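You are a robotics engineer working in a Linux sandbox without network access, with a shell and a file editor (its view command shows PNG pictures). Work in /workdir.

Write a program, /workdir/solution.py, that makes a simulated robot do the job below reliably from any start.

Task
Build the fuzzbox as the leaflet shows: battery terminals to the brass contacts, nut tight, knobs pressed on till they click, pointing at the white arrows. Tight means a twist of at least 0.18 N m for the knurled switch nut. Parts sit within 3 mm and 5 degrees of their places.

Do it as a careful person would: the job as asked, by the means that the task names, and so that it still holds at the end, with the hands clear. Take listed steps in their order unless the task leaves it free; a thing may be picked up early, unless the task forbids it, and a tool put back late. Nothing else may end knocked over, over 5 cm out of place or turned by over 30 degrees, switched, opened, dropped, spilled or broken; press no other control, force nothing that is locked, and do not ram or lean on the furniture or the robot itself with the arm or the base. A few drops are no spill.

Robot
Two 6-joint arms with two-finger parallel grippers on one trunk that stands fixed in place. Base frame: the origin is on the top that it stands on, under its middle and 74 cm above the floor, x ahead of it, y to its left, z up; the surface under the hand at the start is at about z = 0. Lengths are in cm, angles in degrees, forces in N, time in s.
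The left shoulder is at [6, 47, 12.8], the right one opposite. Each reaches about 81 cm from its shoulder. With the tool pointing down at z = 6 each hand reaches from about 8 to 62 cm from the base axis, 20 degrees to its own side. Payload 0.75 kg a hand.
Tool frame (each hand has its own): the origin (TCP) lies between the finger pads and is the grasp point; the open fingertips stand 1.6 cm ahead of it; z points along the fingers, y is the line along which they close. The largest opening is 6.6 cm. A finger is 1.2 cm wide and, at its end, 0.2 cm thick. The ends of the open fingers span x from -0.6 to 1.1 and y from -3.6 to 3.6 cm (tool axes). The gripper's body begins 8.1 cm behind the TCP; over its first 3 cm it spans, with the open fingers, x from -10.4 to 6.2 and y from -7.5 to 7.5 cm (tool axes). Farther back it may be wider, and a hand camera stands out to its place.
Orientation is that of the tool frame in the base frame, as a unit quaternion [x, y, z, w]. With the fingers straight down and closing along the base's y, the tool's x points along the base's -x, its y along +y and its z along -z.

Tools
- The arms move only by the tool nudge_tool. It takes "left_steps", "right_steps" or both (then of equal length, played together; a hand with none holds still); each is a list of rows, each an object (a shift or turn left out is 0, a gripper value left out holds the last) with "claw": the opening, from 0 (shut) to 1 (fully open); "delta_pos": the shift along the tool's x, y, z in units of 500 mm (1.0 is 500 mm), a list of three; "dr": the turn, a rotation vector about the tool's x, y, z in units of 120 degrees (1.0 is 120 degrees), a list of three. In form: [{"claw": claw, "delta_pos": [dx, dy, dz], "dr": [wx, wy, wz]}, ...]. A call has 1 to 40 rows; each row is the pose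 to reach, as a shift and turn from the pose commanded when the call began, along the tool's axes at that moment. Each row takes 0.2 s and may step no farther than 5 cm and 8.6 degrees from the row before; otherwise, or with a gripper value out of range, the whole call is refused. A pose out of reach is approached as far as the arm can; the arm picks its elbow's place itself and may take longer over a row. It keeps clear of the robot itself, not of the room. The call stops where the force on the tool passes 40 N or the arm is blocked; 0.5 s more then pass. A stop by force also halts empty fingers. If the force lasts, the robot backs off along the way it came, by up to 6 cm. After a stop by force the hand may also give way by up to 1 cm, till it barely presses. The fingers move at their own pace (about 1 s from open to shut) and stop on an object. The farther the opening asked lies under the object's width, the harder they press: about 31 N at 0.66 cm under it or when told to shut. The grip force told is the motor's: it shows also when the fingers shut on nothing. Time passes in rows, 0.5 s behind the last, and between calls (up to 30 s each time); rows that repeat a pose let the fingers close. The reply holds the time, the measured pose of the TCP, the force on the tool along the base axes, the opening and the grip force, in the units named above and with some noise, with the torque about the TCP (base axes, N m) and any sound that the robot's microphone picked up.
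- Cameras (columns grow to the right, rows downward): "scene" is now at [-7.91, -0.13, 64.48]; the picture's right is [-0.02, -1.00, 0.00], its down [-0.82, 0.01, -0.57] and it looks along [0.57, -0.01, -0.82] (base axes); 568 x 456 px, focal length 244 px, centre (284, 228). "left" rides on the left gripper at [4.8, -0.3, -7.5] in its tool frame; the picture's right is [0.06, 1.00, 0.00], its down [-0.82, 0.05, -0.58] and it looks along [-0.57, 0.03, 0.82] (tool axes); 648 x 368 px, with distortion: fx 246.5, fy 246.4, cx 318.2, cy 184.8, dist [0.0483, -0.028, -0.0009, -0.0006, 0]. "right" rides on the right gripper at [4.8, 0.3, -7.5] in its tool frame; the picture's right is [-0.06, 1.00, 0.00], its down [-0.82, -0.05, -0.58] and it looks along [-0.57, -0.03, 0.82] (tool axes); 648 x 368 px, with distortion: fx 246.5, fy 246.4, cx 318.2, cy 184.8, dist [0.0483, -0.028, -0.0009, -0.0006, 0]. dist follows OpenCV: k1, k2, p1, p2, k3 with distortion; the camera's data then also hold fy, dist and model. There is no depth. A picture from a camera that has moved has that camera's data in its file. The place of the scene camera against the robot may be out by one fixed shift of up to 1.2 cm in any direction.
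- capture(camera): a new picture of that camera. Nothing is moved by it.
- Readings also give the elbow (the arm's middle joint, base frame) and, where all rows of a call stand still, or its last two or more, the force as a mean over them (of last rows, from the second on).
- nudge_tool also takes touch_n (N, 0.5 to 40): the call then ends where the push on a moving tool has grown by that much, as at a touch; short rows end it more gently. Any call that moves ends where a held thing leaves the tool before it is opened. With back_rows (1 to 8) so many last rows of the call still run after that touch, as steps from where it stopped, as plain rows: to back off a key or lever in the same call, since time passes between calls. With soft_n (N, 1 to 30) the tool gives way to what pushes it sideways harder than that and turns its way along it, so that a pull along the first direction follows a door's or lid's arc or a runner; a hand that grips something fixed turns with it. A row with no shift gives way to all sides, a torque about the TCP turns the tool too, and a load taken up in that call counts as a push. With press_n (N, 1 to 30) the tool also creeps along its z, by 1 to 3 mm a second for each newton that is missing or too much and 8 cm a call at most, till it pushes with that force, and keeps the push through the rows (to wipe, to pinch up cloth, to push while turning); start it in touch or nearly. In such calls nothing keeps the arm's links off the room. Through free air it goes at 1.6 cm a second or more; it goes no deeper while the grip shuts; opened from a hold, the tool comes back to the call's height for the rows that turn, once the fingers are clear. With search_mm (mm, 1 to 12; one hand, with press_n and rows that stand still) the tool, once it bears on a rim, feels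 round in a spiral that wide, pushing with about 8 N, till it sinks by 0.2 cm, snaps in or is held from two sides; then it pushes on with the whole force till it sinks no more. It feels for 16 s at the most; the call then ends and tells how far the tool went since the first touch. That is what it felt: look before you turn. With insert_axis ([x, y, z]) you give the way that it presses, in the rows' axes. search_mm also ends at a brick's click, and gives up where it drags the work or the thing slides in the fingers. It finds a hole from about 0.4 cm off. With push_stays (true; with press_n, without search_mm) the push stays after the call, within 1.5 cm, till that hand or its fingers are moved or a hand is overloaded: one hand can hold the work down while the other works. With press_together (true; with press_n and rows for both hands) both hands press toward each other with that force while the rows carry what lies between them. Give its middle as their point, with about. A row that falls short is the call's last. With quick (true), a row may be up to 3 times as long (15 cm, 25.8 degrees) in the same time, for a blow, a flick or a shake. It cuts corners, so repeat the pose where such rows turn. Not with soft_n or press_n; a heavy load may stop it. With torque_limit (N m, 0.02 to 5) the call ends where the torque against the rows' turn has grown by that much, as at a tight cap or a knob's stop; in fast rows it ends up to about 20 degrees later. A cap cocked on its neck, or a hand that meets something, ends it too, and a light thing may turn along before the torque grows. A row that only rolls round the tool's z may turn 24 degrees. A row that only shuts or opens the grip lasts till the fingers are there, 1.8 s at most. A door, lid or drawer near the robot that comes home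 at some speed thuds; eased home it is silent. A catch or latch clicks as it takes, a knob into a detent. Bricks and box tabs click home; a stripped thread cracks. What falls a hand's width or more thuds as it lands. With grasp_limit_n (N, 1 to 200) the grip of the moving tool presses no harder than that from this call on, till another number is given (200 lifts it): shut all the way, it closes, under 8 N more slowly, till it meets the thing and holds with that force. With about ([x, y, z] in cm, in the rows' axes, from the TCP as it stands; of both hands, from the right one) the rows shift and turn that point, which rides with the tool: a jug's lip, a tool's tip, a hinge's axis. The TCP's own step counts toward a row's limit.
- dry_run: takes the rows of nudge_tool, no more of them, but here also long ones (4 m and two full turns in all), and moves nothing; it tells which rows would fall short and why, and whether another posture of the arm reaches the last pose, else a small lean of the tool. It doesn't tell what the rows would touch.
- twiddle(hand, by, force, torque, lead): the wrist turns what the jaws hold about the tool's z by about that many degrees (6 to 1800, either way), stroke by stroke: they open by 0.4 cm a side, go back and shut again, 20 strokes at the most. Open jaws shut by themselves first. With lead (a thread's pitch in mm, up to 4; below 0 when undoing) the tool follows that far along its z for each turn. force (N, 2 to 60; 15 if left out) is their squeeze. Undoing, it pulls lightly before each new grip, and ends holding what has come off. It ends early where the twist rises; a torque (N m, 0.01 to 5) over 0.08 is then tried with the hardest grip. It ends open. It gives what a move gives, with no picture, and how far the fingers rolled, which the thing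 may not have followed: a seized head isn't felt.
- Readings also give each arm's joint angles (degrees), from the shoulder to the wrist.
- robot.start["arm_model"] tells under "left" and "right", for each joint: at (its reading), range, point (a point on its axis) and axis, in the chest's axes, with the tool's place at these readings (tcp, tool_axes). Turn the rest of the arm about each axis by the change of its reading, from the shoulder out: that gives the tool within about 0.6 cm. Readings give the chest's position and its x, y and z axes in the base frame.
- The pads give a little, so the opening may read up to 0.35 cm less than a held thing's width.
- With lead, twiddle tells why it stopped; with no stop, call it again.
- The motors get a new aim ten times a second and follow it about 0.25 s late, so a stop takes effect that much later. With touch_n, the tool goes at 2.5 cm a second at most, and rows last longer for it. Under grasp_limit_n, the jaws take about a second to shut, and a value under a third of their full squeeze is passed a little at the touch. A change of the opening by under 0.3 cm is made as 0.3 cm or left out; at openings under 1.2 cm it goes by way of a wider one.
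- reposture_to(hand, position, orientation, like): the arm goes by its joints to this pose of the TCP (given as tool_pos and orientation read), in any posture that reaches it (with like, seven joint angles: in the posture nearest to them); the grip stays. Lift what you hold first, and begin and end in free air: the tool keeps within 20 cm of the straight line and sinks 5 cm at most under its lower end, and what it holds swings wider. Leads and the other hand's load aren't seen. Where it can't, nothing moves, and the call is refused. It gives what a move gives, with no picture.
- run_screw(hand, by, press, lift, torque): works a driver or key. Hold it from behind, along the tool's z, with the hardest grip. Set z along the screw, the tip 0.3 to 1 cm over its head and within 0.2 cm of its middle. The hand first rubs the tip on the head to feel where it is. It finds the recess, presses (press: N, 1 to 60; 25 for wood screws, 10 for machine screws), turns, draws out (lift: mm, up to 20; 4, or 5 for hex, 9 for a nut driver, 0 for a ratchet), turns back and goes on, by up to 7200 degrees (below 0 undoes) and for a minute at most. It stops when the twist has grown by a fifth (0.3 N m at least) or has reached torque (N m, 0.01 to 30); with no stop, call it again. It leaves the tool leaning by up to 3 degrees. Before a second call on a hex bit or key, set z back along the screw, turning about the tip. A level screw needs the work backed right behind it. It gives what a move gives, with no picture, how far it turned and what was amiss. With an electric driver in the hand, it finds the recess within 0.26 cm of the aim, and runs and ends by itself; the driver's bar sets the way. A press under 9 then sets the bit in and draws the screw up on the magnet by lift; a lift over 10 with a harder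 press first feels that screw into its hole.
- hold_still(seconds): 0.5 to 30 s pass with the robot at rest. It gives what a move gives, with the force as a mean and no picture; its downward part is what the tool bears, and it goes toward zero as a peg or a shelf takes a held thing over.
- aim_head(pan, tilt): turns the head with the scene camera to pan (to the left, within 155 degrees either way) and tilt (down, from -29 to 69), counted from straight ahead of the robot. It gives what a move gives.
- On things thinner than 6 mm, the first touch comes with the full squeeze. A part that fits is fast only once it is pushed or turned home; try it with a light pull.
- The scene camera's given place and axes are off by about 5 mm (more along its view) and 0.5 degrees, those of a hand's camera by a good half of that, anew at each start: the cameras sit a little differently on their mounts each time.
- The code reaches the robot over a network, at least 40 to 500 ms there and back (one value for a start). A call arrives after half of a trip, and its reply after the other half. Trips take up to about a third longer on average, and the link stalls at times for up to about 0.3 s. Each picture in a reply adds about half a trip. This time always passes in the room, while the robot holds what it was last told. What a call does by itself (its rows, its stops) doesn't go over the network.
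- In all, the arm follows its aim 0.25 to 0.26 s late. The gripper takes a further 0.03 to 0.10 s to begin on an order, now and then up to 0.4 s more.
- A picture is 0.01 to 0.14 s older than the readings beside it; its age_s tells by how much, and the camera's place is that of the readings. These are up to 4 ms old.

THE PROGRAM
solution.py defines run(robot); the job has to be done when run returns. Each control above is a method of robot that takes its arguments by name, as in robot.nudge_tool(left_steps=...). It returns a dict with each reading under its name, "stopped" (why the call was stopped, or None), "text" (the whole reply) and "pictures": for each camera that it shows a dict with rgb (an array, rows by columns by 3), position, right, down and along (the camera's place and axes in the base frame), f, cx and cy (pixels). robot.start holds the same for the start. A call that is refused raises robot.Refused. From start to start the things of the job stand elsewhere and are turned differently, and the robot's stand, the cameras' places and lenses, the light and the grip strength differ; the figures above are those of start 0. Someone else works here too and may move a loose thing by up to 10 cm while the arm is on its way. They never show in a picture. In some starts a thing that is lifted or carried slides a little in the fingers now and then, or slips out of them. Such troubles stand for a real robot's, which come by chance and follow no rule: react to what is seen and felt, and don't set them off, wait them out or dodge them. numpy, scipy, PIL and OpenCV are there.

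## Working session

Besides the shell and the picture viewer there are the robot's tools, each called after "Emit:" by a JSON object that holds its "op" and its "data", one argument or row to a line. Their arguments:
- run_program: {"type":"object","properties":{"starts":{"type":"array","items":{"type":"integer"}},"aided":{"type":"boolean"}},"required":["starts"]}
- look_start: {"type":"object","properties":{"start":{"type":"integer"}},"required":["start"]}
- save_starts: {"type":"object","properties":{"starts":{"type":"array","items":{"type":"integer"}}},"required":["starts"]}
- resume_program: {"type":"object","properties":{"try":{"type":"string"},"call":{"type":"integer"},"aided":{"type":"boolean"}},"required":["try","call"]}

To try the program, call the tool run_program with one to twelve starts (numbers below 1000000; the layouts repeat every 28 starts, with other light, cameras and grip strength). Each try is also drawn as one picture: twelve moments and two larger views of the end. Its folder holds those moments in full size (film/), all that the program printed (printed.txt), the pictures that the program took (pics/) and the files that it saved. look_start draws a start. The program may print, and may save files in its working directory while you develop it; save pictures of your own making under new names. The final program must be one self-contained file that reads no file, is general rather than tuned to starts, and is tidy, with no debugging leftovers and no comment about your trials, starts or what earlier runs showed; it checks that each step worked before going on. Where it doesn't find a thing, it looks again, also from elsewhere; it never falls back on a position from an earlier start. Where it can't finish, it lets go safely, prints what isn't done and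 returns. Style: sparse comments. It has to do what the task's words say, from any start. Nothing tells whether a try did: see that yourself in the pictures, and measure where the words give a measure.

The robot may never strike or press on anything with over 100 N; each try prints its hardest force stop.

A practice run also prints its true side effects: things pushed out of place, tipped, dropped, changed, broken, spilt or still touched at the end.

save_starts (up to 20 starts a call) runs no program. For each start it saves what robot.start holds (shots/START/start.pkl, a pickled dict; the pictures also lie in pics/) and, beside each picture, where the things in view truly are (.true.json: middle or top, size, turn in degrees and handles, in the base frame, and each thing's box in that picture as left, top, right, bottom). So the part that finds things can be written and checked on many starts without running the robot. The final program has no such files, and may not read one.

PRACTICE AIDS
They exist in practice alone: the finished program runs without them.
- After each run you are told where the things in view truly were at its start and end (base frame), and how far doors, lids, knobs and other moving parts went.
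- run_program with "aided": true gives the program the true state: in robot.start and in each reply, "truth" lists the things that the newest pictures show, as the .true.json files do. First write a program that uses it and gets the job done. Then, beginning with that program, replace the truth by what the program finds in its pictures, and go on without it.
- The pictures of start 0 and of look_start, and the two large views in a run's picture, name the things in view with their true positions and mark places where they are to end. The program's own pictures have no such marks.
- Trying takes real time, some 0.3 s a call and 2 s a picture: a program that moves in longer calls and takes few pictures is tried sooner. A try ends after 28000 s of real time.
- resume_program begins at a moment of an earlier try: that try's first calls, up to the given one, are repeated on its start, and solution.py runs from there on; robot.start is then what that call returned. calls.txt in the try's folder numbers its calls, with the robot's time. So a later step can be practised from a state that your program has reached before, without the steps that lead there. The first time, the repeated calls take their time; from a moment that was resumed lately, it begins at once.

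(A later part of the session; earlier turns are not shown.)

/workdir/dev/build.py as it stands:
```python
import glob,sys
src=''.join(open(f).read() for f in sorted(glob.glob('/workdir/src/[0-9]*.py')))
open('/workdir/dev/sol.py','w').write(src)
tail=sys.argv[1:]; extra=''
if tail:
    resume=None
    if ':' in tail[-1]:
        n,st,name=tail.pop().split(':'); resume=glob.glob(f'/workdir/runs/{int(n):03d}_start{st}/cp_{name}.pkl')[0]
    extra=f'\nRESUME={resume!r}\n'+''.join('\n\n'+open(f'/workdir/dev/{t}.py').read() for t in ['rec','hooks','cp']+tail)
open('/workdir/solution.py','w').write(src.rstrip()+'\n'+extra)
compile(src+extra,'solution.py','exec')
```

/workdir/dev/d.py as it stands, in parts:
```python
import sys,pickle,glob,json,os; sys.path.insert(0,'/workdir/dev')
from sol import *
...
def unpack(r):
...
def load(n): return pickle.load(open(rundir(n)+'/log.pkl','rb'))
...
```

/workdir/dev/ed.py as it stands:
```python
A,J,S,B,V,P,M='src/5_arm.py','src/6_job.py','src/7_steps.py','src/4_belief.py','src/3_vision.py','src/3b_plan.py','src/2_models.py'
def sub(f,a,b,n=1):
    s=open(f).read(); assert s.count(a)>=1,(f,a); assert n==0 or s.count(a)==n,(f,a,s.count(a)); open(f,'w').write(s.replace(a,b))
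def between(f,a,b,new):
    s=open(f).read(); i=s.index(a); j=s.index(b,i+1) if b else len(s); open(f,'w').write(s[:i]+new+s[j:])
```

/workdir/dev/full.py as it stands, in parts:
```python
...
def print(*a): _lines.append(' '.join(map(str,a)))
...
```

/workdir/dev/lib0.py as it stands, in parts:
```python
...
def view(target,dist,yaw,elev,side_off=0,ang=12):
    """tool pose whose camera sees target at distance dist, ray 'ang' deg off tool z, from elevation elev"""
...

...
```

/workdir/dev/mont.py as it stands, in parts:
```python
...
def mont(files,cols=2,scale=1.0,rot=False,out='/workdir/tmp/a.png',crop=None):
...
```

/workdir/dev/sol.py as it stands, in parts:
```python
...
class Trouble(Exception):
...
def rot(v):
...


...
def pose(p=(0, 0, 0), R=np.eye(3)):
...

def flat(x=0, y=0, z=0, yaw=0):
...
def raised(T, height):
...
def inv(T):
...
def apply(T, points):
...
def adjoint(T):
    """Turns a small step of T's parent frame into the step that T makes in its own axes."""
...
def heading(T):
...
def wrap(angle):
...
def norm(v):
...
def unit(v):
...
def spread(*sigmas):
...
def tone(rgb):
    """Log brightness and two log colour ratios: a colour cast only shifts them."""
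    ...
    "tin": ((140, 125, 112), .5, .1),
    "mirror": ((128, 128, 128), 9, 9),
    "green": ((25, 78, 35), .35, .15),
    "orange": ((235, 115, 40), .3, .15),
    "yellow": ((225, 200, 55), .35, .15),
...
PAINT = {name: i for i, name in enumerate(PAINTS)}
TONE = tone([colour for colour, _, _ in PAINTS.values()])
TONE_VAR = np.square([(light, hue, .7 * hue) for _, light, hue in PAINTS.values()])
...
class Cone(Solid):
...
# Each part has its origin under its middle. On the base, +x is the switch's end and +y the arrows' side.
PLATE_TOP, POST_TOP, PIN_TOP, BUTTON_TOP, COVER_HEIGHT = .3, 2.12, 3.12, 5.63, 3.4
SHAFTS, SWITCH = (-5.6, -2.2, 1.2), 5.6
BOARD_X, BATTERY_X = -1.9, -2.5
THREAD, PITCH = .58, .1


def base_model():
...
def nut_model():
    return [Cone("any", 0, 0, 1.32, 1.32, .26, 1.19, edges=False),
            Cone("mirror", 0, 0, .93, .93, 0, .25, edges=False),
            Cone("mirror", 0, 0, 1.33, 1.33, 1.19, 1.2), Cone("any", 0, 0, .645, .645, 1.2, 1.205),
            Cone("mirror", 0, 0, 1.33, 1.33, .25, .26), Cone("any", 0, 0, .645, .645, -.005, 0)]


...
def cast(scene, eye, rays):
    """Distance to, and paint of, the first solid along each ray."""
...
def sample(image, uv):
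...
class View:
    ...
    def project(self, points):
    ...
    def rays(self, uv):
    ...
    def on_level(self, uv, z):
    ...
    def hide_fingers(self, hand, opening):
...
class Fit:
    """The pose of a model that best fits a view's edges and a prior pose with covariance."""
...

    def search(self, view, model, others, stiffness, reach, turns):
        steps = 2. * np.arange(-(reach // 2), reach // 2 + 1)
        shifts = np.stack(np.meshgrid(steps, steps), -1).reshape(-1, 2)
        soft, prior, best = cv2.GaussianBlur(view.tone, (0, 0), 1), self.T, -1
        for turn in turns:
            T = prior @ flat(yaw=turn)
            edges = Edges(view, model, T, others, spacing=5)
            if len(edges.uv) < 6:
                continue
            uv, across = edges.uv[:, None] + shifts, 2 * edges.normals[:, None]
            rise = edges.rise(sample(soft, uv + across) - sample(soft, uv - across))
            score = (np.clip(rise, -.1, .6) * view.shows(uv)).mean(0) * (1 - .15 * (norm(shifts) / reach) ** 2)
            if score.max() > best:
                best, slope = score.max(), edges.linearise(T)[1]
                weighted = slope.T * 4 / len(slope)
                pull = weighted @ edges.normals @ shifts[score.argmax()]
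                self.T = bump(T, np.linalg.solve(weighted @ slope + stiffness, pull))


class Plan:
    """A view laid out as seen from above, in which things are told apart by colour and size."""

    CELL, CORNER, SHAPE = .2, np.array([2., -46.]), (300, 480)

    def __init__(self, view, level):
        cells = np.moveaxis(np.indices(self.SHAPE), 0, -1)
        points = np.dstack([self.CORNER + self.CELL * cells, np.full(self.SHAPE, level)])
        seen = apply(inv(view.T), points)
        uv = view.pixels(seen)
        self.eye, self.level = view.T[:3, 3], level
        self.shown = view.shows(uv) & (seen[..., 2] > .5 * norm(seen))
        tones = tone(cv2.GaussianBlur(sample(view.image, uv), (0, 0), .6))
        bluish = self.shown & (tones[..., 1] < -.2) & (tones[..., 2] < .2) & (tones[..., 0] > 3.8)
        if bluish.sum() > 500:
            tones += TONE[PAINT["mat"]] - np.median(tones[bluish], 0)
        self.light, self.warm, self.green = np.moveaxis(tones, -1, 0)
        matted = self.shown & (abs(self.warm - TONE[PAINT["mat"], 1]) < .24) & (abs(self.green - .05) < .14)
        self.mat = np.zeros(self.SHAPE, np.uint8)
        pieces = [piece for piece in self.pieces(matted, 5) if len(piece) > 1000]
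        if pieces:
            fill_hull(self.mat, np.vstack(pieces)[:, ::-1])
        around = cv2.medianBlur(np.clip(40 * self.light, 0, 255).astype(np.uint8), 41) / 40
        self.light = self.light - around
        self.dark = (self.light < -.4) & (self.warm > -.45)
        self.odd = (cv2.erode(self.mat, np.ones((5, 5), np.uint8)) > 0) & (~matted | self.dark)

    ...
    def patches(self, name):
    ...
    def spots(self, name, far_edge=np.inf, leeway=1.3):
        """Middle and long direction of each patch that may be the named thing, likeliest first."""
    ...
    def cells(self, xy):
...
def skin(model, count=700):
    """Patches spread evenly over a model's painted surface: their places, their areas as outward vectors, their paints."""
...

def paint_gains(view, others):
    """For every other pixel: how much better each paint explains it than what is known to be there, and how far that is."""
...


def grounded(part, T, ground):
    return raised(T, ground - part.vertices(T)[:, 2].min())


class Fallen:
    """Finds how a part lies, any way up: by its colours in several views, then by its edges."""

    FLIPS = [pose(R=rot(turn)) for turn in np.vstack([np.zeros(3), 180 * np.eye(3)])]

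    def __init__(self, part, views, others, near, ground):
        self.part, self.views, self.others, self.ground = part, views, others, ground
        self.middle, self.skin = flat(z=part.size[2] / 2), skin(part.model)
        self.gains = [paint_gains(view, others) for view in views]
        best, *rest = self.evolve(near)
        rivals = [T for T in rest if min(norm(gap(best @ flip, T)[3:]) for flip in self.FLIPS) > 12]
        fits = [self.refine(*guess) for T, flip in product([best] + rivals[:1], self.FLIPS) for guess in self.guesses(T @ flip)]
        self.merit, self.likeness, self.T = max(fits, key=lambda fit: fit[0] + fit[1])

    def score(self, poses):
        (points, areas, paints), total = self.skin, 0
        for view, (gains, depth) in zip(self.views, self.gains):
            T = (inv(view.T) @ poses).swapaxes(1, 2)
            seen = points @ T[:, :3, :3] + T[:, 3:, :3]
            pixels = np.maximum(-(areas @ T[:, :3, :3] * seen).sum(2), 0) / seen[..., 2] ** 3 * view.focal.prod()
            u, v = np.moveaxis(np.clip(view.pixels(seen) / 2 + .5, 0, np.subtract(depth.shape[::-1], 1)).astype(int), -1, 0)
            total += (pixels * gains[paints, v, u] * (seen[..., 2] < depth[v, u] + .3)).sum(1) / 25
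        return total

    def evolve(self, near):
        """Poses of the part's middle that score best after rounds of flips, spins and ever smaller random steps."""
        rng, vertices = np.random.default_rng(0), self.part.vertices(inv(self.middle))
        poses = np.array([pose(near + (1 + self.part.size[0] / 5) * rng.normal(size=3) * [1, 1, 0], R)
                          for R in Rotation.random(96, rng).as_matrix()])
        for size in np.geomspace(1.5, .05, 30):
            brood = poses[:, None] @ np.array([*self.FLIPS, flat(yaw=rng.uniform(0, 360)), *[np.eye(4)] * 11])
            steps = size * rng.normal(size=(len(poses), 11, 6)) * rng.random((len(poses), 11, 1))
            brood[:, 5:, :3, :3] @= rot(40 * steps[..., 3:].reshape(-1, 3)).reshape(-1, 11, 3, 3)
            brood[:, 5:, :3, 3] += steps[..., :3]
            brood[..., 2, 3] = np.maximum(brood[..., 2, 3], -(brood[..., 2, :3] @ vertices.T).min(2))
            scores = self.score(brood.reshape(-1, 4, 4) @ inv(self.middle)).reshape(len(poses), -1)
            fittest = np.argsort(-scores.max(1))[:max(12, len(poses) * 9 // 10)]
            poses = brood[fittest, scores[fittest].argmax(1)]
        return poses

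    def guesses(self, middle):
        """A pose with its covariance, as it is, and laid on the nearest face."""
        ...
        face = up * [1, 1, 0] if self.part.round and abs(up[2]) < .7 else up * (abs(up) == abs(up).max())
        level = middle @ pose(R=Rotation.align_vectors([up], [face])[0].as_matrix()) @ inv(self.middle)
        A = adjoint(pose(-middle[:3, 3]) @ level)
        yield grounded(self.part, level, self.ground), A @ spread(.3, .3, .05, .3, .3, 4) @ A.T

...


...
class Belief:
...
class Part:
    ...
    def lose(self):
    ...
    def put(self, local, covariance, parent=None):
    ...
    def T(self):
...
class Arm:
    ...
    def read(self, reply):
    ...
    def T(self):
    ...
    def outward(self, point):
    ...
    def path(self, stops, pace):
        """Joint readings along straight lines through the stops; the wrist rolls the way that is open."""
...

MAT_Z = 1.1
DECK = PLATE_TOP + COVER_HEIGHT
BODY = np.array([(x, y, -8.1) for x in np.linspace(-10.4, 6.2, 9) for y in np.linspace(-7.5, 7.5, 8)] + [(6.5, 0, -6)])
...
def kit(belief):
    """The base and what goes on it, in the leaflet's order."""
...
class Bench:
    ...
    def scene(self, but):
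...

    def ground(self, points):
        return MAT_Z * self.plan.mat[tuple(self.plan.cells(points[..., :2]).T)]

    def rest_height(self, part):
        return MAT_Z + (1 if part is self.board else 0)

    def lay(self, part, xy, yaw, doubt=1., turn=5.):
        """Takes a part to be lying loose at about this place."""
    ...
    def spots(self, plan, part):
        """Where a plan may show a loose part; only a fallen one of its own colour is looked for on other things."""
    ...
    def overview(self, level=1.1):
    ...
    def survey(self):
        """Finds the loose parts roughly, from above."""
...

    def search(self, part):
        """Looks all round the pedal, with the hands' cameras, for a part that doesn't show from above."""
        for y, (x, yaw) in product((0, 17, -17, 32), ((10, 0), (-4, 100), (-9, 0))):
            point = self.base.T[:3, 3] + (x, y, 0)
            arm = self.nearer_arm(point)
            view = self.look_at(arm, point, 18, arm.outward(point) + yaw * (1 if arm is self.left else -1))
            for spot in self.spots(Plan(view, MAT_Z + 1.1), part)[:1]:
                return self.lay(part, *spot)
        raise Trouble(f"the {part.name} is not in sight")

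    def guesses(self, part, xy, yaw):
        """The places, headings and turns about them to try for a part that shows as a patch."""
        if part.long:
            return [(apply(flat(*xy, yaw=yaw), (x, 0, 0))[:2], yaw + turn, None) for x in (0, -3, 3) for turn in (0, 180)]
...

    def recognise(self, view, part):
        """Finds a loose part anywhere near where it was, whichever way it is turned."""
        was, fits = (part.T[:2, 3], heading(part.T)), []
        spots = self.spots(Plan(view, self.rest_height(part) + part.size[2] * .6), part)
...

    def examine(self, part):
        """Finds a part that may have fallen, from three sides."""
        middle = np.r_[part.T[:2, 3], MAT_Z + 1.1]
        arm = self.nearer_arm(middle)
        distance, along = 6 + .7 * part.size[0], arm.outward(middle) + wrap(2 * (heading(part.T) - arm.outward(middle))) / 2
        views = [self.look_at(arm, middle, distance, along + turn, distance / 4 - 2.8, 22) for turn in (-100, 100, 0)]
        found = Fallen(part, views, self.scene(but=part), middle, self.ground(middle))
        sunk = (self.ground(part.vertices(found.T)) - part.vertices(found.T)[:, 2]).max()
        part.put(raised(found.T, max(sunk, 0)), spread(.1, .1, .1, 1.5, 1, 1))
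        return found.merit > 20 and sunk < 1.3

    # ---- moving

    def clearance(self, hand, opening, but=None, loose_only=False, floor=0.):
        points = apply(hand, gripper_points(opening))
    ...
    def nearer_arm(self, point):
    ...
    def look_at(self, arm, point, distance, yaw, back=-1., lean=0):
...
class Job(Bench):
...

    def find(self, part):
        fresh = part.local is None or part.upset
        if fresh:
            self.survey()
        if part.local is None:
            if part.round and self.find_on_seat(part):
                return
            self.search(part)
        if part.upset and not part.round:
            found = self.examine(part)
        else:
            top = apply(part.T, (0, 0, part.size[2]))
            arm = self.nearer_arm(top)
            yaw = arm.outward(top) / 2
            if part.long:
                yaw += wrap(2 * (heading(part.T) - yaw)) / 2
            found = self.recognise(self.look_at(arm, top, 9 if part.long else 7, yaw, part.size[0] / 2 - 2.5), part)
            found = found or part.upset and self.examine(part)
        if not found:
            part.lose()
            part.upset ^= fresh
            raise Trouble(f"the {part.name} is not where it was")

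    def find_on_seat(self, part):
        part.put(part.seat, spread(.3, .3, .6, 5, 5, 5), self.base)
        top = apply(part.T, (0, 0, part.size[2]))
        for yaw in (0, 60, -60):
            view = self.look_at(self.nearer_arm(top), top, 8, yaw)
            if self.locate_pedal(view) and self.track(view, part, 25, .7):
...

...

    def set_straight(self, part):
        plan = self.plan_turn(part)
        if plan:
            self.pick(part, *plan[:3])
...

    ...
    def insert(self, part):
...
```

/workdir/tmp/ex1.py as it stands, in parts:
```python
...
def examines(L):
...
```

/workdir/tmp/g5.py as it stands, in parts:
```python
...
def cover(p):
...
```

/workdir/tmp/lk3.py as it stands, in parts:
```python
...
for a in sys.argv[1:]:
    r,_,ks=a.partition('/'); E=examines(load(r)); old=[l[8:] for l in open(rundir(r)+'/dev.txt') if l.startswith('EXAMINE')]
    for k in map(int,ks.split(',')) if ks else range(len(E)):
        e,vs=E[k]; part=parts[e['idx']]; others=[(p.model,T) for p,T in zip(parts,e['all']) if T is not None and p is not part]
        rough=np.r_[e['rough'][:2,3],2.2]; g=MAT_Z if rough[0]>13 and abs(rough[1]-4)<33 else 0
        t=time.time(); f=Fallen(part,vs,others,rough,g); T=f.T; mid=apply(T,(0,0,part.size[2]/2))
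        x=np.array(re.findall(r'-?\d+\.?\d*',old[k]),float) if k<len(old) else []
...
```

View /workdir/tmp/a.png

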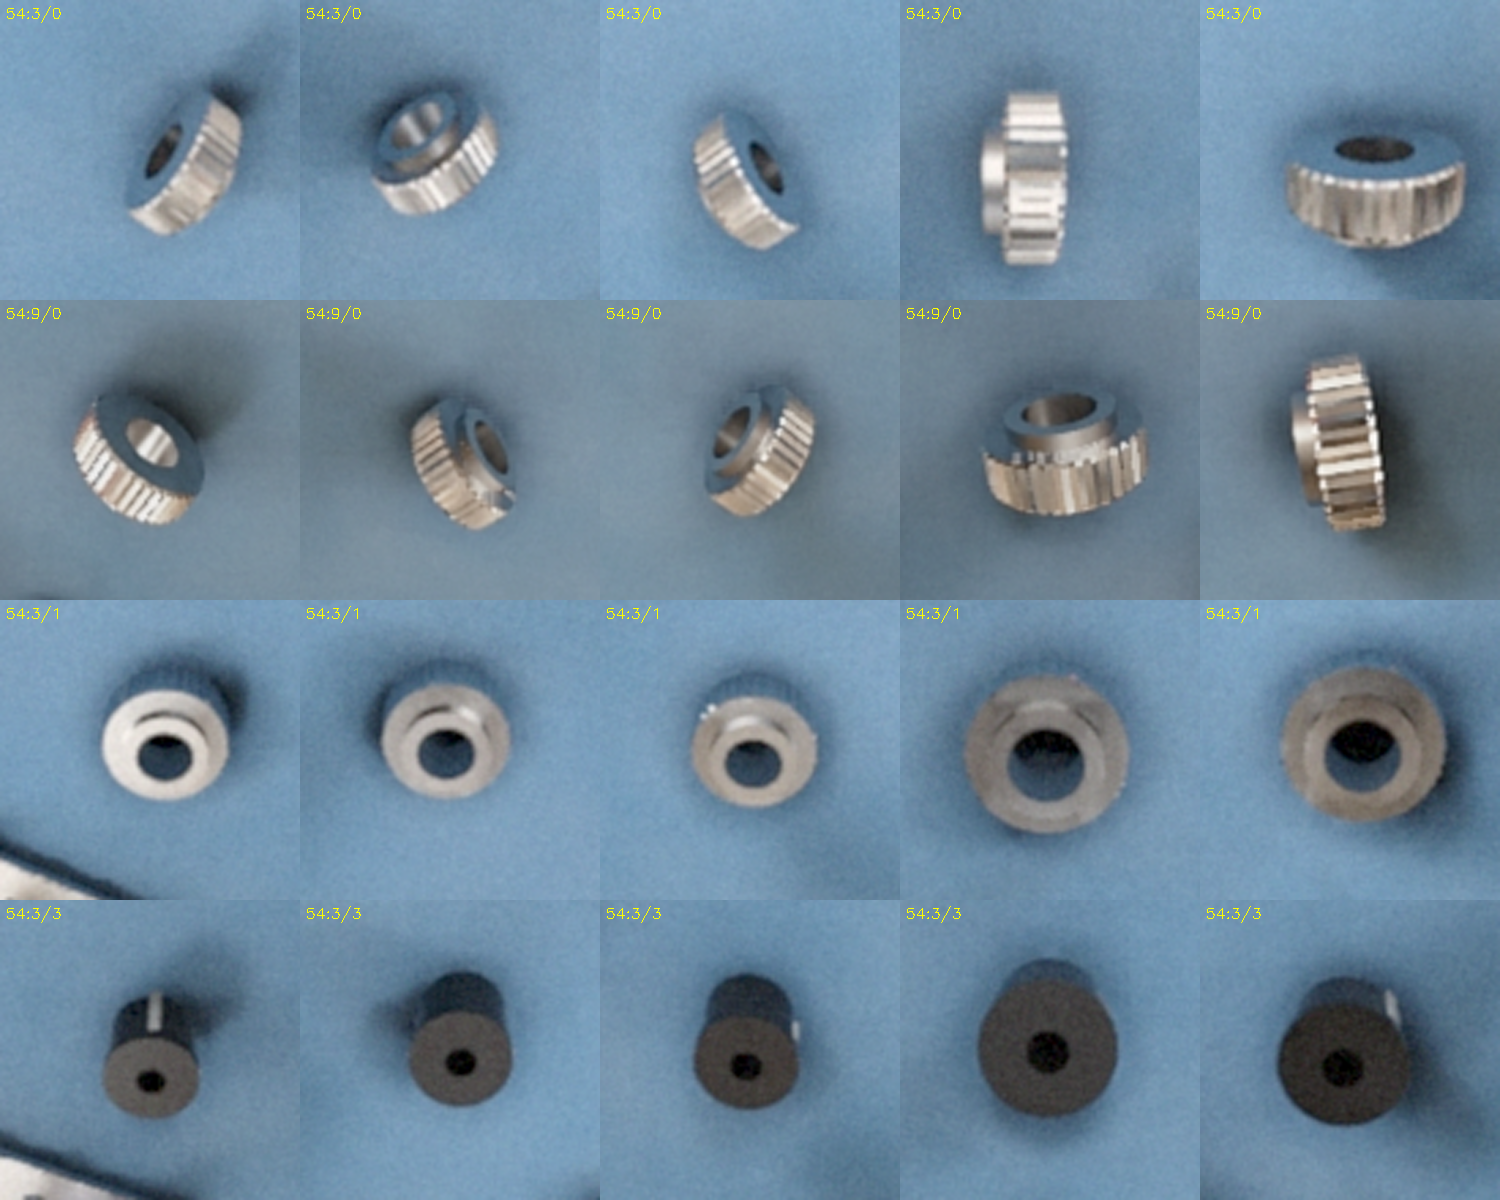

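```bash
cd /workdir && python3 - <<'E'
import sys; sys.path.insert(0,'dev')
from ed import *
sub(M,'''    "mirror": ((128, 128, 128), 9, 9),
''','''    "mirror": ((128, 128, 128), 9, 9),
    "knurl": ((128, 128, 128), 9, 9),
''')
sub(M,'Cone("any", 0, 0, 1.32, 1.32, .26, 1.19','Cone("knurl", 0, 0, 1.32, 1.32, .26, 1.19')
sub(M,'''TONE = tone(''','''SHINY = [PAINT["mirror"], PAINT["knurl"]]
TONE = tone(''')
between(P,'def paint_gains','def grounded','''def paint_gains(view, others, ground):
    """For every other pixel: how much better each paint explains it than what is known to be there, and how far that is."""
    tones = view.tone[::2, ::2]
    uv = 2 * np.moveaxis(np.indices(tones.shape[:2])[::-1], 0, -1)
    depth, paint = (a.reshape(tones.shape[:2]) for a in cast(others, view.T[:3, 3], view.rays(uv)))
    matted = ground(view.on_level(uv, MAT_Z)).reshape(depth.shape) > 0
    paint = np.where(np.isfinite(depth), paint, np.where(matted, PAINT["mat"], PAINT["wood"]))
    seen = np.pad(view.free[::2, ::2][1:-1, 1:-1], 1)
    mat = tones[seen & (paint == PAINT["mat"])]
    if len(mat) > 3000:
        tones = tones + TONE[PAINT["mat"]] - np.median(mat, 0)
    match = 1 / (1 + ((tones - TONE[:, None, None]) ** 2 / TONE_VAR[:, None, None]) @ (.04, .1, .1))
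    known = np.take_along_axis(match, paint[None], 0)
    match[SHINY] = .7
    return (match - known) * seen, depth


''')
sub(P,'''self.part, self.views, self.others, self.ground = part, views, others, ground''','''self.part, self.views, self.others, self.level = part, views, others, ground(near)''')
sub(P,'paint_gains(view, others) for','paint_gains(view, others, ground) for')
sub(P,'''        level = middle @ pose(R=Rotation.align_vectors([up], [face])[0].as_matrix()) @ inv(self.middle)
        A = adjoint(pose(-middle[:3, 3]) @ level)
        yield grounded(self.part, level, self.ground), A''','''        laid = middle @ pose(R=Rotation.align_vectors([up], [face])[0].as_matrix()) @ inv(self.middle)
        A = adjoint(pose(-middle[:3, 3]) @ laid)
        yield grounded(self.part, laid, self.level), A''')
sub(P,'''        (points, areas, paints), total = self.skin, 0
''','''        (points, areas, paints), total = self.skin, 0
        mirrors_ground = np.isin(paints, SHINY) & (poses[:, 2, :3] @ unit(areas).T < .4)
''')
sub(P,'''* (seen[..., 2] < depth[v, u] + .3)).sum(1) / 25''','''* (seen[..., 2] < depth[v, u] + .3) * ~mirrors_ground).sum(1) / 25''')
sub(J,'middle, self.ground(middle))','middle, self.ground)')
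sub(J,'MAT_Z = 1.1\n','')
sub(M,'PLATE_TOP, POST_TOP, PIN_TOP, BUTTON_TOP, COVER_HEIGHT =','PLATE_TOP, POST_TOP, PIN_TOP, BUTTON_TOP, COVER_HEIGHT =')
sub(M,'THREAD, PITCH = .58, .1\n','THREAD, PITCH = .58, .1\nMAT_Z = 1.1\n')
s=open('tmp/lk3.py').read()
s=s.replace("f=Fallen(part,vs,others,rough,g)","f=Fallen(part,vs,others,rough,ground)").replace("E=examines(load(r));","L=load(r); E=examines(L); pl=Plan(View([unpack(e['reply']) for e in L if e['name']=='capture' and e['args']['camera']=='scene'][-1]['pictures']['scene']),2.2); ground=lambda p:MAT_Z*pl.mat[tuple(pl.cells(p[...,:2]).T)];")
s=s.replace("g=MAT_Z if rough[0]>13 and abs(rough[1]-4)<33 else 0","g=ground(rough)")
open('tmp/lk3.py','w').write(s)
E
python3 dev/build.py; python3 tmp/ex5.py 54:3/2 54:9/2; (timeout 500 python3 tmp/lk3.py 54:3 52:3/0 53:3 > tmp/o1.txt & timeout 500 python3 tmp/lk3.py 54:9 52:8/0 51:21/0 51:17/0 > tmp/o2.txt; wait); cat tmp/o1.txt tmp/o2.txt
```

```text
54:3 0 nut E16 L41 [38.2 12.3  2.4] z[ 0.33 -0.53  0.78] low 0.2 | [ 0.   -0.97 -0.24]
54:3 1 nut E121 L83 [35.8  7.9  1.8] z[-0.01 -0.01 -1.  ] low 0.0 | [ 0.5  -0.    0.87]
54:3 2 kno E25 L85 [38.4 -2.2  1.8] z[ 0.29 -0.15 -0.95] low -0.4 | [ 0.    0.97 -0.24]
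54:3 3 kno E72 L94 [35.2  0.   2. ] z[ 0.   -0.01 -1.  ] low 0.1 | [ 0.71 -0.    0.71]
52:3 0 kno E66 L95 [ 41.2 -14.8   1.9] z[ 0.77 -0.64  0.03] low -0.3 | [ 0.79 -0.61  0.  ]
53:3 0 kno E85 L88 [40.1 -1.9  1.8] z[-0.    0.03  1.  ] low -0.1 | [ 0.  0. -1.]
53:3 1 kno E74 L90 [38.3  1.6  2. ] z[-0.01 -1.    0.05] low -0.2 | [ 0.    0.97 -0.24]
54:9 0 nut E22 L45 [36.6 12.1  2.4] z[-0.43 -0.38 -0.82] low 0.1 | [-0.97  0.   -0.24]
54:9 1 nut E128 L77 [38.  11.7  1.8] z[-0. -0. -1.] low 0.1 | [0.   0.5  0.87]
54:9 2 kno E58 L93 [38.2  9.7  2. ] z[-0.   -1.   -0.02] low -0.1 | [ 0.    0.97 -0.24]
54:9 3 kno E8 L21 [38.2 11.7  3.3] z[-0.14  0.31  0.94] low 1.1 | [0.   0.5  0.87]
52:8 0 kno E60 L108 [39.3 -4.2  1.9] z[ 0.89 -0.46 -0.01] low -0.2 | [ 0.88 -0.47  0.  ]
51:21 0 nut E-15 L85 [27.   0.5  6.6] z[ 0.41 -0.2  -0.89] low 4.4 |  False [29.59 -2.07  0.8 ] yaw -119 up [0.   0.02 1.  ]
51:17 0 kno E11 L51 [26.7  5.   1.8] z[ 0.02  0.   -1.  ] low -0.2 |  False [23.8  -3.55 -0.46] yaw 73 up [-0.    0.66 -0.75]
```

View /workdir/tmp/a.png

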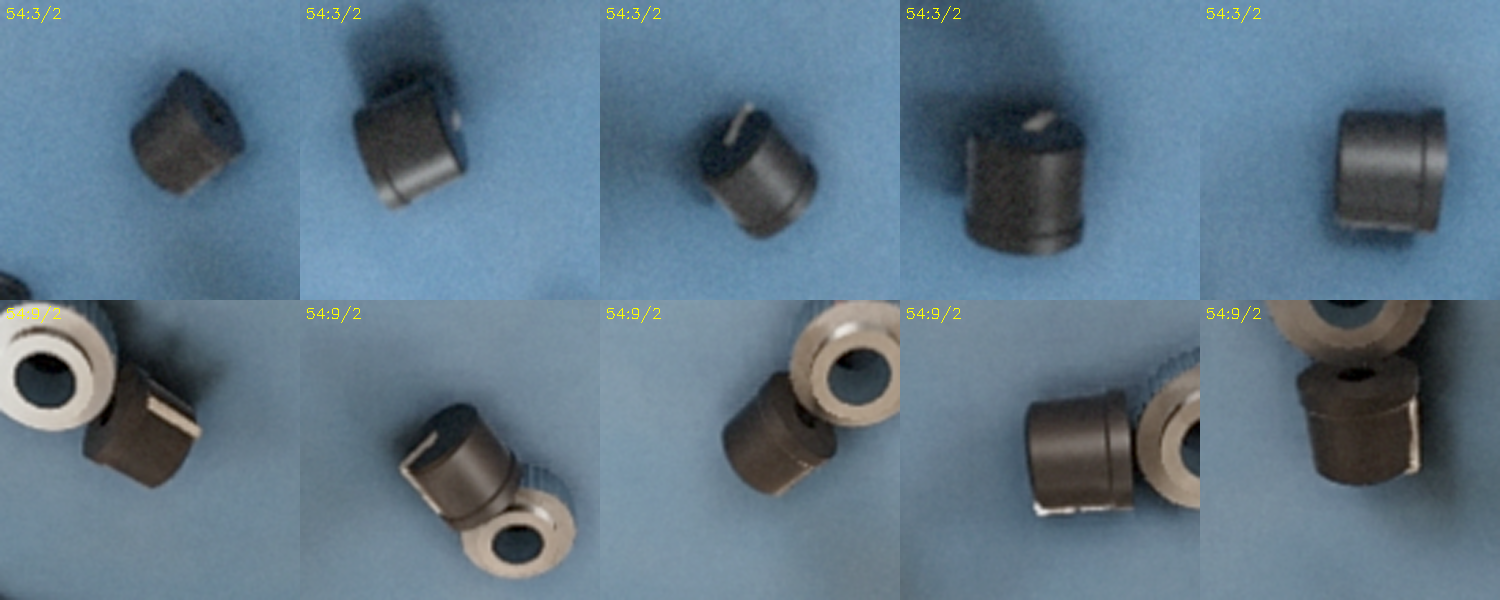

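```bash
cd /workdir && python3 - <<'E'
import sys; sys.path.insert(0,'dev')
from ed import *
between(P,'class Fallen',None,'''class Fallen:
    """Finds how a part lies, flat, on a side or propped up: by its colours in several views, then by its edges."""

    FLIPS = [pose(R=rot(turn)) for turn in np.vstack([np.zeros(3), 180 * np.eye(3)])]
    LYING, PROPPED = np.array([1, 1, .01, .01, .01, 1]), np.ones(6)

    def __init__(self, part, views, others, near, ground):
        self.part, self.views, self.others, self.rng = part, views, others, np.random.default_rng(0)
        self.to_origin, self.skin = flat(z=-part.size[2] / 2), skin(part.model)
        self.gains = [paint_gains(view, others, ground) for view in views]
        places = [flat(*xy, ground(near), self.rng.uniform(0, 360)) for xy in self.rng.normal(near[:2], 1 + part.size[0] / 5, (96, 2))]
        families = [([T @ flat(z=part.size[2] / 2) for T in places[:32]], self.LYING),
                    ([T @ pose((0, 0, part.size[1] / 2), rot([90, 0, 0])) for T in places[:32]], self.LYING),
                    ([T @ pose((0, 0, 1.5), Rotation.random(None, self.rng).as_matrix()) for T in places], self.PROPPED)]
        middles = [(self.evolve(np.array(seeds), freedom), freedom) for seeds, freedom in families]
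        fits = [self.refine(middle @ flip, freedom) for middle, freedom in middles for flip in self.FLIPS]
        self.merit, self.likeness, self.T = max(fits, key=lambda fit: fit[0] + fit[1])

    def score(self, poses):
        (points, areas, paints), total = self.skin, 0
        mirrors_ground = np.isin(paints, SHINY) & (poses[:, 2, :3] @ unit(areas).T < .4)
        for view, (gains, depth) in zip(self.views, self.gains):
            T = (inv(view.T) @ poses).swapaxes(1, 2)
            seen = points @ T[:, :3, :3] + T[:, 3:, :3]
            pixels = np.maximum(-(areas @ T[:, :3, :3] * seen).sum(2), 0) / seen[..., 2] ** 3 * view.focal.prod()
            u, v = np.moveaxis(np.clip(view.pixels(seen) / 2 + .5, 0, np.subtract(depth.shape[::-1], 1)).astype(int), -1, 0)
            total += (pixels * gains[paints, v, u] * (seen[..., 2] < depth[v, u] + .3) * ~mirrors_ground).sum(1) / 25
        return total

    def evolve(self, poses, freedom):
        """The pose of the part's middle that scores best after rounds of flips, spins and ever smaller random steps."""
        vertices = self.part.vertices(self.to_origin)
        for size in np.geomspace(1.5, .05, 30):
            spin = flat(yaw=self.rng.uniform(0, 360) * self.part.round)
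            brood = poses[:, None] @ np.array([*self.FLIPS, spin, *[np.eye(4)] * 11])
            steps = size * freedom * self.rng.normal(size=(len(poses), 11, 6)) * self.rng.random((len(poses), 11, 1))
            brood[:, 5:, :3, :3] = rot(40 * steps[..., 3:].reshape(-1, 3)).reshape(-1, 11, 3, 3) @ brood[:, 5:, :3, :3]
            brood[:, 5:, :3, 3] += steps[..., :3]
            brood[..., 2, 3] = np.maximum(brood[..., 2, 3], -(brood[..., 2, :3] @ vertices.T).min(2))
            scores = self.score(brood.reshape(-1, 4, 4) @ self.to_origin).reshape(len(poses), -1)
            fittest = np.argsort(-scores.max(1))[:max(8, len(poses) * 9 // 10)]
            poses = brood[fittest, scores[fittest].argmax(1)]
        return poses[0]

    def refine(self, middle, freedom):
        T, between_views = middle @ self.to_origin, spread(.05, .05, .05, .5, .5, .5)
        A = adjoint(pose(-middle[:3, 3]) @ T)
        covariance = A @ spread(*freedom * (.25, .25, .25, 5, 5, 5)) @ A.T
        for view in 2 * self.views:
            fit = Fit(view, self.part.model, T, covariance + between_views, self.others, [0])
            T, covariance = fit.T, np.linalg.inv(np.linalg.inv(covariance + between_views) + fit.info)
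        merit = sum(Fit(view, self.part.model, T, between_views, self.others, [0]).merit for view in self.views)
        return merit, self.score(T[None])[0], T


''')
E
python3 dev/build.py; (timeout 570 python3 tmp/lk3.py 54:3 52:3/0 53:3 51:12 51:13 51:14 51:19 51:22 51:23 51:20 > tmp/o1.txt & timeout 570 python3 tmp/lk3.py 54:9 52:8/0 51:21/0 51:17/0 42:5/0,1,2,3,4 43:5/0,1 46:5 41:5 45:6 47:10 48:7 34:3/0 > tmp/o2.txt; wait); cat tmp/o1.txt tmp/o2.txt
```

```text
54:3 0 nut E67 L44 [38.3 12.1  2.4] z[ 0.08  1.   -0.02] low -0.0 | [ 0.   -0.97 -0.24]
54:3 1 nut E118 L83 [35.8  7.9  1.8] z[-0.01 -0.01 -1.  ] low 0.0 | [ 0.5  -0.    0.87]
54:3 2 kno E56 L83 [38.4 -2.2  1.9] z[-0.05 -1.    0.01] low -0.2 | [ 0.    0.97 -0.24]
54:3 3 kno E75 L92 [35.3  0.   2. ] z[ 0.   -0.01 -1.  ] low 0.1 | [ 0.71 -0.    0.71]
52:3 0 kno E63 L95 [ 41.2 -14.8   1.9] z[ 0.77 -0.63  0.03] low -0.3 | [ 0.79 -0.61  0.  ]
53:3 0 kno E85 L88 [40.1 -1.9  1.8] z[-0.01  0.03  1.  ] low -0.1 | [ 0.  0. -1.]
53:3 1 kno E74 L91 [38.3  1.6  2. ] z[-0.01 -1.    0.05] low -0.2 | [ 0.    0.97 -0.24]
51:12 0 bat E122 L251 [30.7  7.2  2.7] z[ 0.3  -0.2   0.93] low -0.1 |  False [30.24  8.26  2.17] yaw 24 up [0.04 0.99 0.12]
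51:12 1 bat E125 L250 [30.7  7.3  2.7] z[ 0.3  -0.19  0.93] low -0.1 |  False [30.39  8.24  2.26] yaw 12 up [ 0.02  0.99 -0.16]
51:12 2 bat E116 L258 [30.6  7.3  2.6] z[ 0.29 -0.19  0.94] low -0.1 |  True [30.94  7.18  3.64] yaw 29 up [-0.22 -0.36 -0.91]
51:12 3 bat E148 L200 same; 51:12 4 bat E134 L268 same; 51:12 5 cir E238 L125 same; 51:12 6 cov E330 L996 same; 51:13 0 cir E278 L299 same; 51:13 1 cov E366 L776 same; 51:14 0 cov E259 L804 same; 51:19 0 cir E205 L192 same; 51:19 1 cir E297 L346 same; 51:22 0 cov E268 L732 same; 51:23 0 cir E288 L339 same; 51:23 1 cir E253 L134 same; 51:23 2 cir E268 L336 same; 51:20 0 cov E257 L768 same; 54:9 0 nut E66 L39 [36.4 12.2  2.5] z[ 1.    0.06 -0.01] low 0.0 | [-0.97  0.   -0.24]
54:9 1 nut E130 L77 [38.  11.7  1.8] z[-0. -0. -1.] low 0.1 | [0.   0.5  0.87]
54:9 2 kno E57 L93 [38.2  9.7  2. ] z[ 0.   -1.   -0.02] low -0.1 | [ 0.    0.97 -0.24]
54:9 3 kno E26 L11 [38.2 11.7  2.6] z[ 0.03  0.04 -1.  ] low 0.6 | [0.   0.5  0.87]
52:8 0 kno E54 L108 [39.4 -4.2  1.9] z[ 0.89 -0.46 -0.01] low -0.2 | [ 0.88 -0.47  0.  ]
51:21 0 nut E-34 L97 [26.3  1.4  7. ] z[-0.57 -0.41  0.71] low 4.7 |  False [29.59 -2.07  0.8 ] yaw -119 up [0.   0.02 1.  ]
51:17 0 kno E11 L59 [26.6  4.4  2.4] z[-0.17  0.96 -0.24] low 0.2 |  False [23.8  -3.55 -0.46] yaw 73 up [-0.    0.66 -0.75]
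42:5 0 cov E108 L517 same; 42:5 1 cov E187 L677 same; 42:5 2 cov E330 L699 same; 42:5 3 cov E262 L681 same; 42:5 4 cov E164 L593 same; 43:5 0 cov E108 L544 [10.1  6.   1.4] z[ 0.1   0.01 -0.99] low -0.6 |  True [10.16  6.02  3.62] yaw -85 up [ 0.02  0.03 -1.  ]
43:5 1 cov E209 L648 same; 46:5 0 cov E100 L516 same; 46:5 1 cov E254 L704 same; 46:5 2 cov E410 L789 same; 41:5 0 cov E99 L529 same; 41:5 1 cov E70 L528 [13.8  7.1  1.5] z[-0.02  0.   -1.  ] low -0.3 |  True [13.53  7.2   3.78] yaw 94 up [ 0.02  0.02 -1.  ]
45:6 0 bat E91 L97 same; 45:6 1 bat E144 L145 same; 45:6 2 bat E120 L170 same; 47:10 0 cir E275 L265 same; 48:7 0 cir E272 L297 same; 34:3 0 bat E154 L222 [30.5  7.5  2.4] z[0.47 0.03 0.88] low -0.2 |  True [30.68  7.1   1.81] yaw -89 up [-0.09  0.33 -0.94]
```

```bash
cd /workdir && cat > tmp/sp.py <<'E'
import sys; sys.path.insert(0,'/workdir/dev')
from d import *
ims=[]; name=sys.argv[1]
for a in sys.argv[2:]:
    r,n=a.split('/'); L=load(r); i=[i for i,e in enumerate(L) if e['name']=='capture' and e['n']>=int(n)][0]; pic=list(unpack(L[i]['reply'])['pictures'].values())[0]; v=View(pic)
    if L[i+1].get('kind')=='look': v.T=L[i+1]['cam']; v.hide_fingers(L[i+1]['hand'],L[i+1]['opening'])
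    pl=Plan(v,2.2); cells=np.moveaxis(np.indices(pl.SHAPE),0,-1); pts=np.dstack([pl.CORNER+pl.CELL*cells,np.full(pl.SHAPE,pl.level)])
    im=np.ascontiguousarray((sample(v.image,v.project(pts))*(.3+.7*pl.shown[...,None]))[...,::-1].astype(np.uint8)); m=np.zeros(pl.SHAPE,np.uint8)
    for cc in pl.patches(name): m[tuple(cc.T)]=1
    im,m=[cv2.resize(x[30:250,90:400],None,fx=2,fy=2,interpolation=cv2.INTER_NEAREST) for x in (im,m)]
    cv2.drawContours(im,cv2.findContours(m,cv2.RETR_LIST,cv2.CHAIN_APPROX_NONE)[0],-1,(255,0,255),1); ims.append(im[::-1,::-1].copy())
    print(a,[s[0].round(1) for s in pl.spots(name,50)])
mont(ims,2)
E
python3 tmp/sp.py knob 51:17/327 51:17/318
```

```text
51:17/327 [array([ 20.1, -12.6]), array([ 45.6, -40.5])]
51:17/318 [array([ 45.6, -30.2])]
```

View /workdir/tmp/a.png

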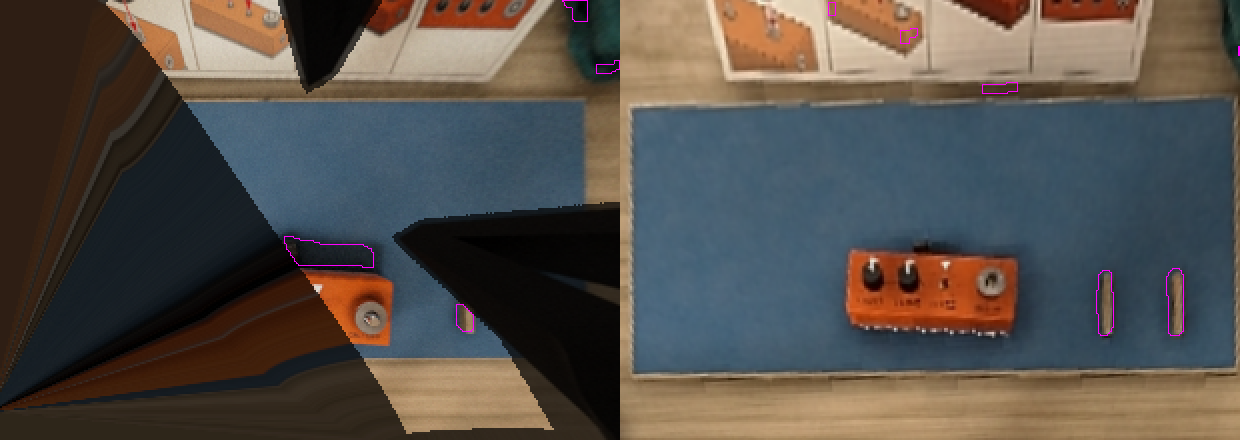

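```bash
cd /workdir && python3 - <<'E'
import sys; sys.path.insert(0,'dev')
from ed import *
sub(P,'''    CELL, CORNER, SHAPE = .2, np.array([2., -46.]), (300, 480)
''','''    CELL, CORNER, SHAPE = .2, np.array([2., -46.]), (300, 480)
    GRID = CORNER + CELL * np.moveaxis(np.indices(SHAPE), 0, -1)
''')
sub(P,'''        cells = np.moveaxis(np.indices(self.SHAPE), 0, -1)
        points = np.dstack([self.CORNER + self.CELL * cells, np.full(self.SHAPE, level)])
        seen = apply(inv(view.T), points)
''','''        seen = apply(inv(view.T), np.dstack([self.GRID, np.full(self.SHAPE, level)]))
''')
sub(P,'''def grounded(part''','''def sightings(part, view, others, ground):
    """Places where a view shows a patch of about a part's colour and size, the plainest first."""
    gains = paint_gains(view, others, ground)[0][part.model[0].paint]
    points = np.dstack([Plan.GRID, ground(Plan.GRID) + part.size[2] / 2])
    plan = sample(np.maximum(gains, 0), view.project(points) / 2)[..., 0] * (norm(points - view.T[:3, 3]) < 42)
    middle, surround = (cv2.GaussianBlur(plan, (0, 0), k * part.size[1] / Plan.CELL) for k in (.3, .8))
    patch = middle - 1.5 * surround
    peaks = (patch > .1) & (patch == cv2.dilate(patch, np.ones((21, 21))))
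    return Plan.GRID[peaks][np.argsort(-patch[peaks])]


def grounded(part''')
sub(P,'''        places = [flat(*xy, ground(near), self.rng.uniform(0, 360)) for xy in self.rng.normal(near[:2], 1 + part.size[0] / 5, (96, 2))]
''','''        places = [flat(*xy, ground(xy), self.rng.uniform(0, 360)) for xy in self.rng.normal(near, 1 + part.size[0] / 5, (96, 2))]
''')
sub(P,'''    uv = 2 * np.moveaxis(np.indices(tones.shape[:2])[::-1], 0, -1)''','''    uv = 2 * np.moveaxis(np.indices(tones.shape[:2])[::-1], 0, -1)''')
sub(P,'ground(view.on_level(uv, MAT_Z)).reshape','ground(view.on_level(uv, MAT_Z)[:, :2]).reshape')
between(J,'    def ground(','    def rest_height','''    def ground(self, xy):
        """The height of the table, the mat or the closed pedal."""
        on_pedal = self.cover.mounted & (abs((xy - self.base.T[:2, 3]) @ self.base.T[:2, :2]) < (7.5, 2.4)).all(-1)
        return np.where(on_pedal, self.base.T[2, 3] + DECK, MAT_Z * self.plan.mat[tuple(np.moveaxis(self.plan.cells(xy), -1, 0))])

''')
between(J,'    def search(','    def guesses','''    def search(self, part):
        """Looks all round the pedal, with the hands' cameras, for places where a part may lie."""
        tried = []
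        for y, x in product((0, 17, -17, 32), (5, -6, 13)):
            point = self.base.T[:3, 3] + (x, y, 0)
            arm = self.nearer_arm(point)
            view = self.look_at(arm, point, 18, arm.outward(point), -6)
            for xy in sightings(part, view, self.scene(but=part), self.ground)[:2]:
                if xy[0] < self.far_edge and all(norm(xy - other) > 2.5 for other in tried):
                    tried.append(xy)
                    yield xy

''')
between(J,'    def recognise(','        was, fits','''    def recognise(self, part):
        """Finds an upright loose part anywhere near where it was, whichever way it is turned."""
        top = apply(part.T, (0, 0, part.size[2]))
        arm = self.nearer_arm(top)
        yaw = arm.outward(top) / 2
        if part.long:
            yaw += wrap(2 * (heading(part.T) - yaw)) / 2
        view = self.look_at(arm, top, 9 if part.long else 7, yaw, part.size[0] / 2 - 2.5)
''')
between(J,'    def examine(','    # ---- moving','''    def examine(self, part):
        """Finds a part that may have fallen, from three sides."""
        near, part.upset = part.T[:2, 3], True
        middle = np.r_[near, self.ground(near) + 1.1]
        arm = self.nearer_arm(middle)
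        distance, along = 6 + .7 * part.size[0], arm.outward(middle) + wrap(2 * (heading(part.T) - arm.outward(middle))) / 2
        views = [self.look_at(arm, middle, distance, along + turn, distance / 4 - 2.8, 22) for turn in (-100, 100, 0)]
        found = Fallen(part, views, self.scene(but=part), near, self.ground)
        vertices = part.vertices(found.T)
        sunk = (self.ground(vertices[:, :2]) - vertices[:, 2]).max()
        part.put(raised(found.T, max(sunk, 0)), spread(.1, .1, .1, 1.5, 1, 1))
        return found.merit > 35 and sunk < 1.3

''')
between(S,'    def find(self','    def find_on_seat','''    def find(self, part):
        """Finds a loose part: where it was, on its seat, where it shows from above, or anywhere round the pedal."""
        if part.upset and part in self.knobs:  # they look alike, so any loose one may be the one that fell
            for knob in self.knobs:
                knob.upset = True
        if part.local is not None and not part.upset and self.recognise(part):
            return
        if part.upset and part.round and self.find_on_seat(part):
            return
        self.survey()
        if part.local is not None:
            rough = part.T
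            for way in (self.examine, self.recognise) if part.upset else (self.recognise, self.examine):
                self.lay(part, rough[:2, 3], heading(rough))
                if way(part):
                    return
        part.lose()
        for xy in self.search(part):
            self.lay(part, xy, 0)
            if self.examine(part):
                return
            part.lose()
        part.upset = True
        raise Trouble(f"the {part.name} is not in sight")

''')
sub(S,'for yaw in (0, 60, -60):\n            view = self.look_at(self.nearer_arm(top), top, 8, yaw)','for yaw in (30, -30):\n            view = self.look_at(self.nearer_arm(top), top, 8, yaw)')
sub(S,'''    def set_straight(self, part):
''','''    def set_straight(self, part):
        self.plan = self.overview()
''')
s=open('tmp/lk3.py').read()
s=s.replace("ground=lambda p:MAT_Z*pl.mat[tuple(pl.cells(p[...,:2]).T)]","ground=lambda p:MAT_Z*pl.mat[tuple(np.moveaxis(pl.cells(p[...,:2]),-1,0))]").replace("others,rough,ground","others,rough[:2],ground")
open('tmp/lk3.py','w').write(s)
E
python3 dev/build.py; cat > tmp/sg.py <<'E'
import sys; sys.path.insert(0,'/workdir/dev')
from d import *
parts=kit(Belief())
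for a in sys.argv[1:]:
    r,idx,ns=a.split('/'); L=load(r); part=parts[int(idx)]
    pl=Plan(View([unpack(e['reply']) for e in L if e['name']=='capture' and e['args']['camera']=='scene'][-1]['pictures']['scene']),2.2); ground=lambda p:MAT_Z*pl.mat[tuple(np.moveaxis(pl.cells(p[...,:2]),-1,0))]
    for n in map(int,ns.split(',')):
        i=[i for i,e in enumerate(L) if e['name']=='capture' and e['n']>=n][0]; v=View(list(unpack(L[i]['reply'])['pictures'].values())[0]); v.T=L[i+1]['cam']; v.hide_fingers(L[i+1]['hand'],L[i+1]['opening'])
        al=[e for e in L[:i] if 'all' in e][-1]['all']; others=[(p.model,T) for p,T in zip(parts,al) if T is not None and p is not part]
        print(a,n,sightings(part,v,others,ground).round(1).tolist(),flush=True)
E
python3 tmp/sg.py 51:17/7/321,323,325,327,331 51:15/4/139,155 51:21/4/148 51:12/1/46,48 51:12/2/225
```

```text
51:17/7/321,323,325,327,331 321 [[27.0, 5.0], [23.4, -19.8], [23.2, -13.0], [19.8, -13.0]]
51:17/7/321,323,325,327,331 323 [[26.8, 5.2], [36.6, 31.8]]
51:17/7/321,323,325,327,331 325 [[26.8, 5.0], [23.4, -12.8], [23.2, -19.6], [38.4, -25.2], [22.2, -25.4], [29.6, -25.2]]
51:17/7/321,323,325,327,331 327 [[27.0, 4.6], [19.8, -12.8], [32.6, -25.4], [38.2, -25.4], [24.8, -2.6], [41.8, 14.4]]
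51:17/7/321,323,325,327,331 331 [[22.8, -20.2], [23.6, -4.2], [25.2, -26.2], [23.2, -13.4], [19.6, -13.4], [35.4, -26.2]]
51:15/4/139,155 139 [[35.6, 5.4], [47.2, 18.0], [47.0, 22.6]]
51:15/4/139,155 155 [[27.4, -13.2], [35.0, 2.0], [55.4, -25.6], [47.2, 15.8], [47.2, 19.2]]
51:21/4/148 148 [[24.6, 15.2], [26.4, 1.4]]
51:12/1/46,48 46 [[31.4, 7.4]]
51:12/1/46,48 48 [[32.4, 8.0], [29.2, 7.2]]
51:12/2/225 225 [[38.2, -41.4]]
```

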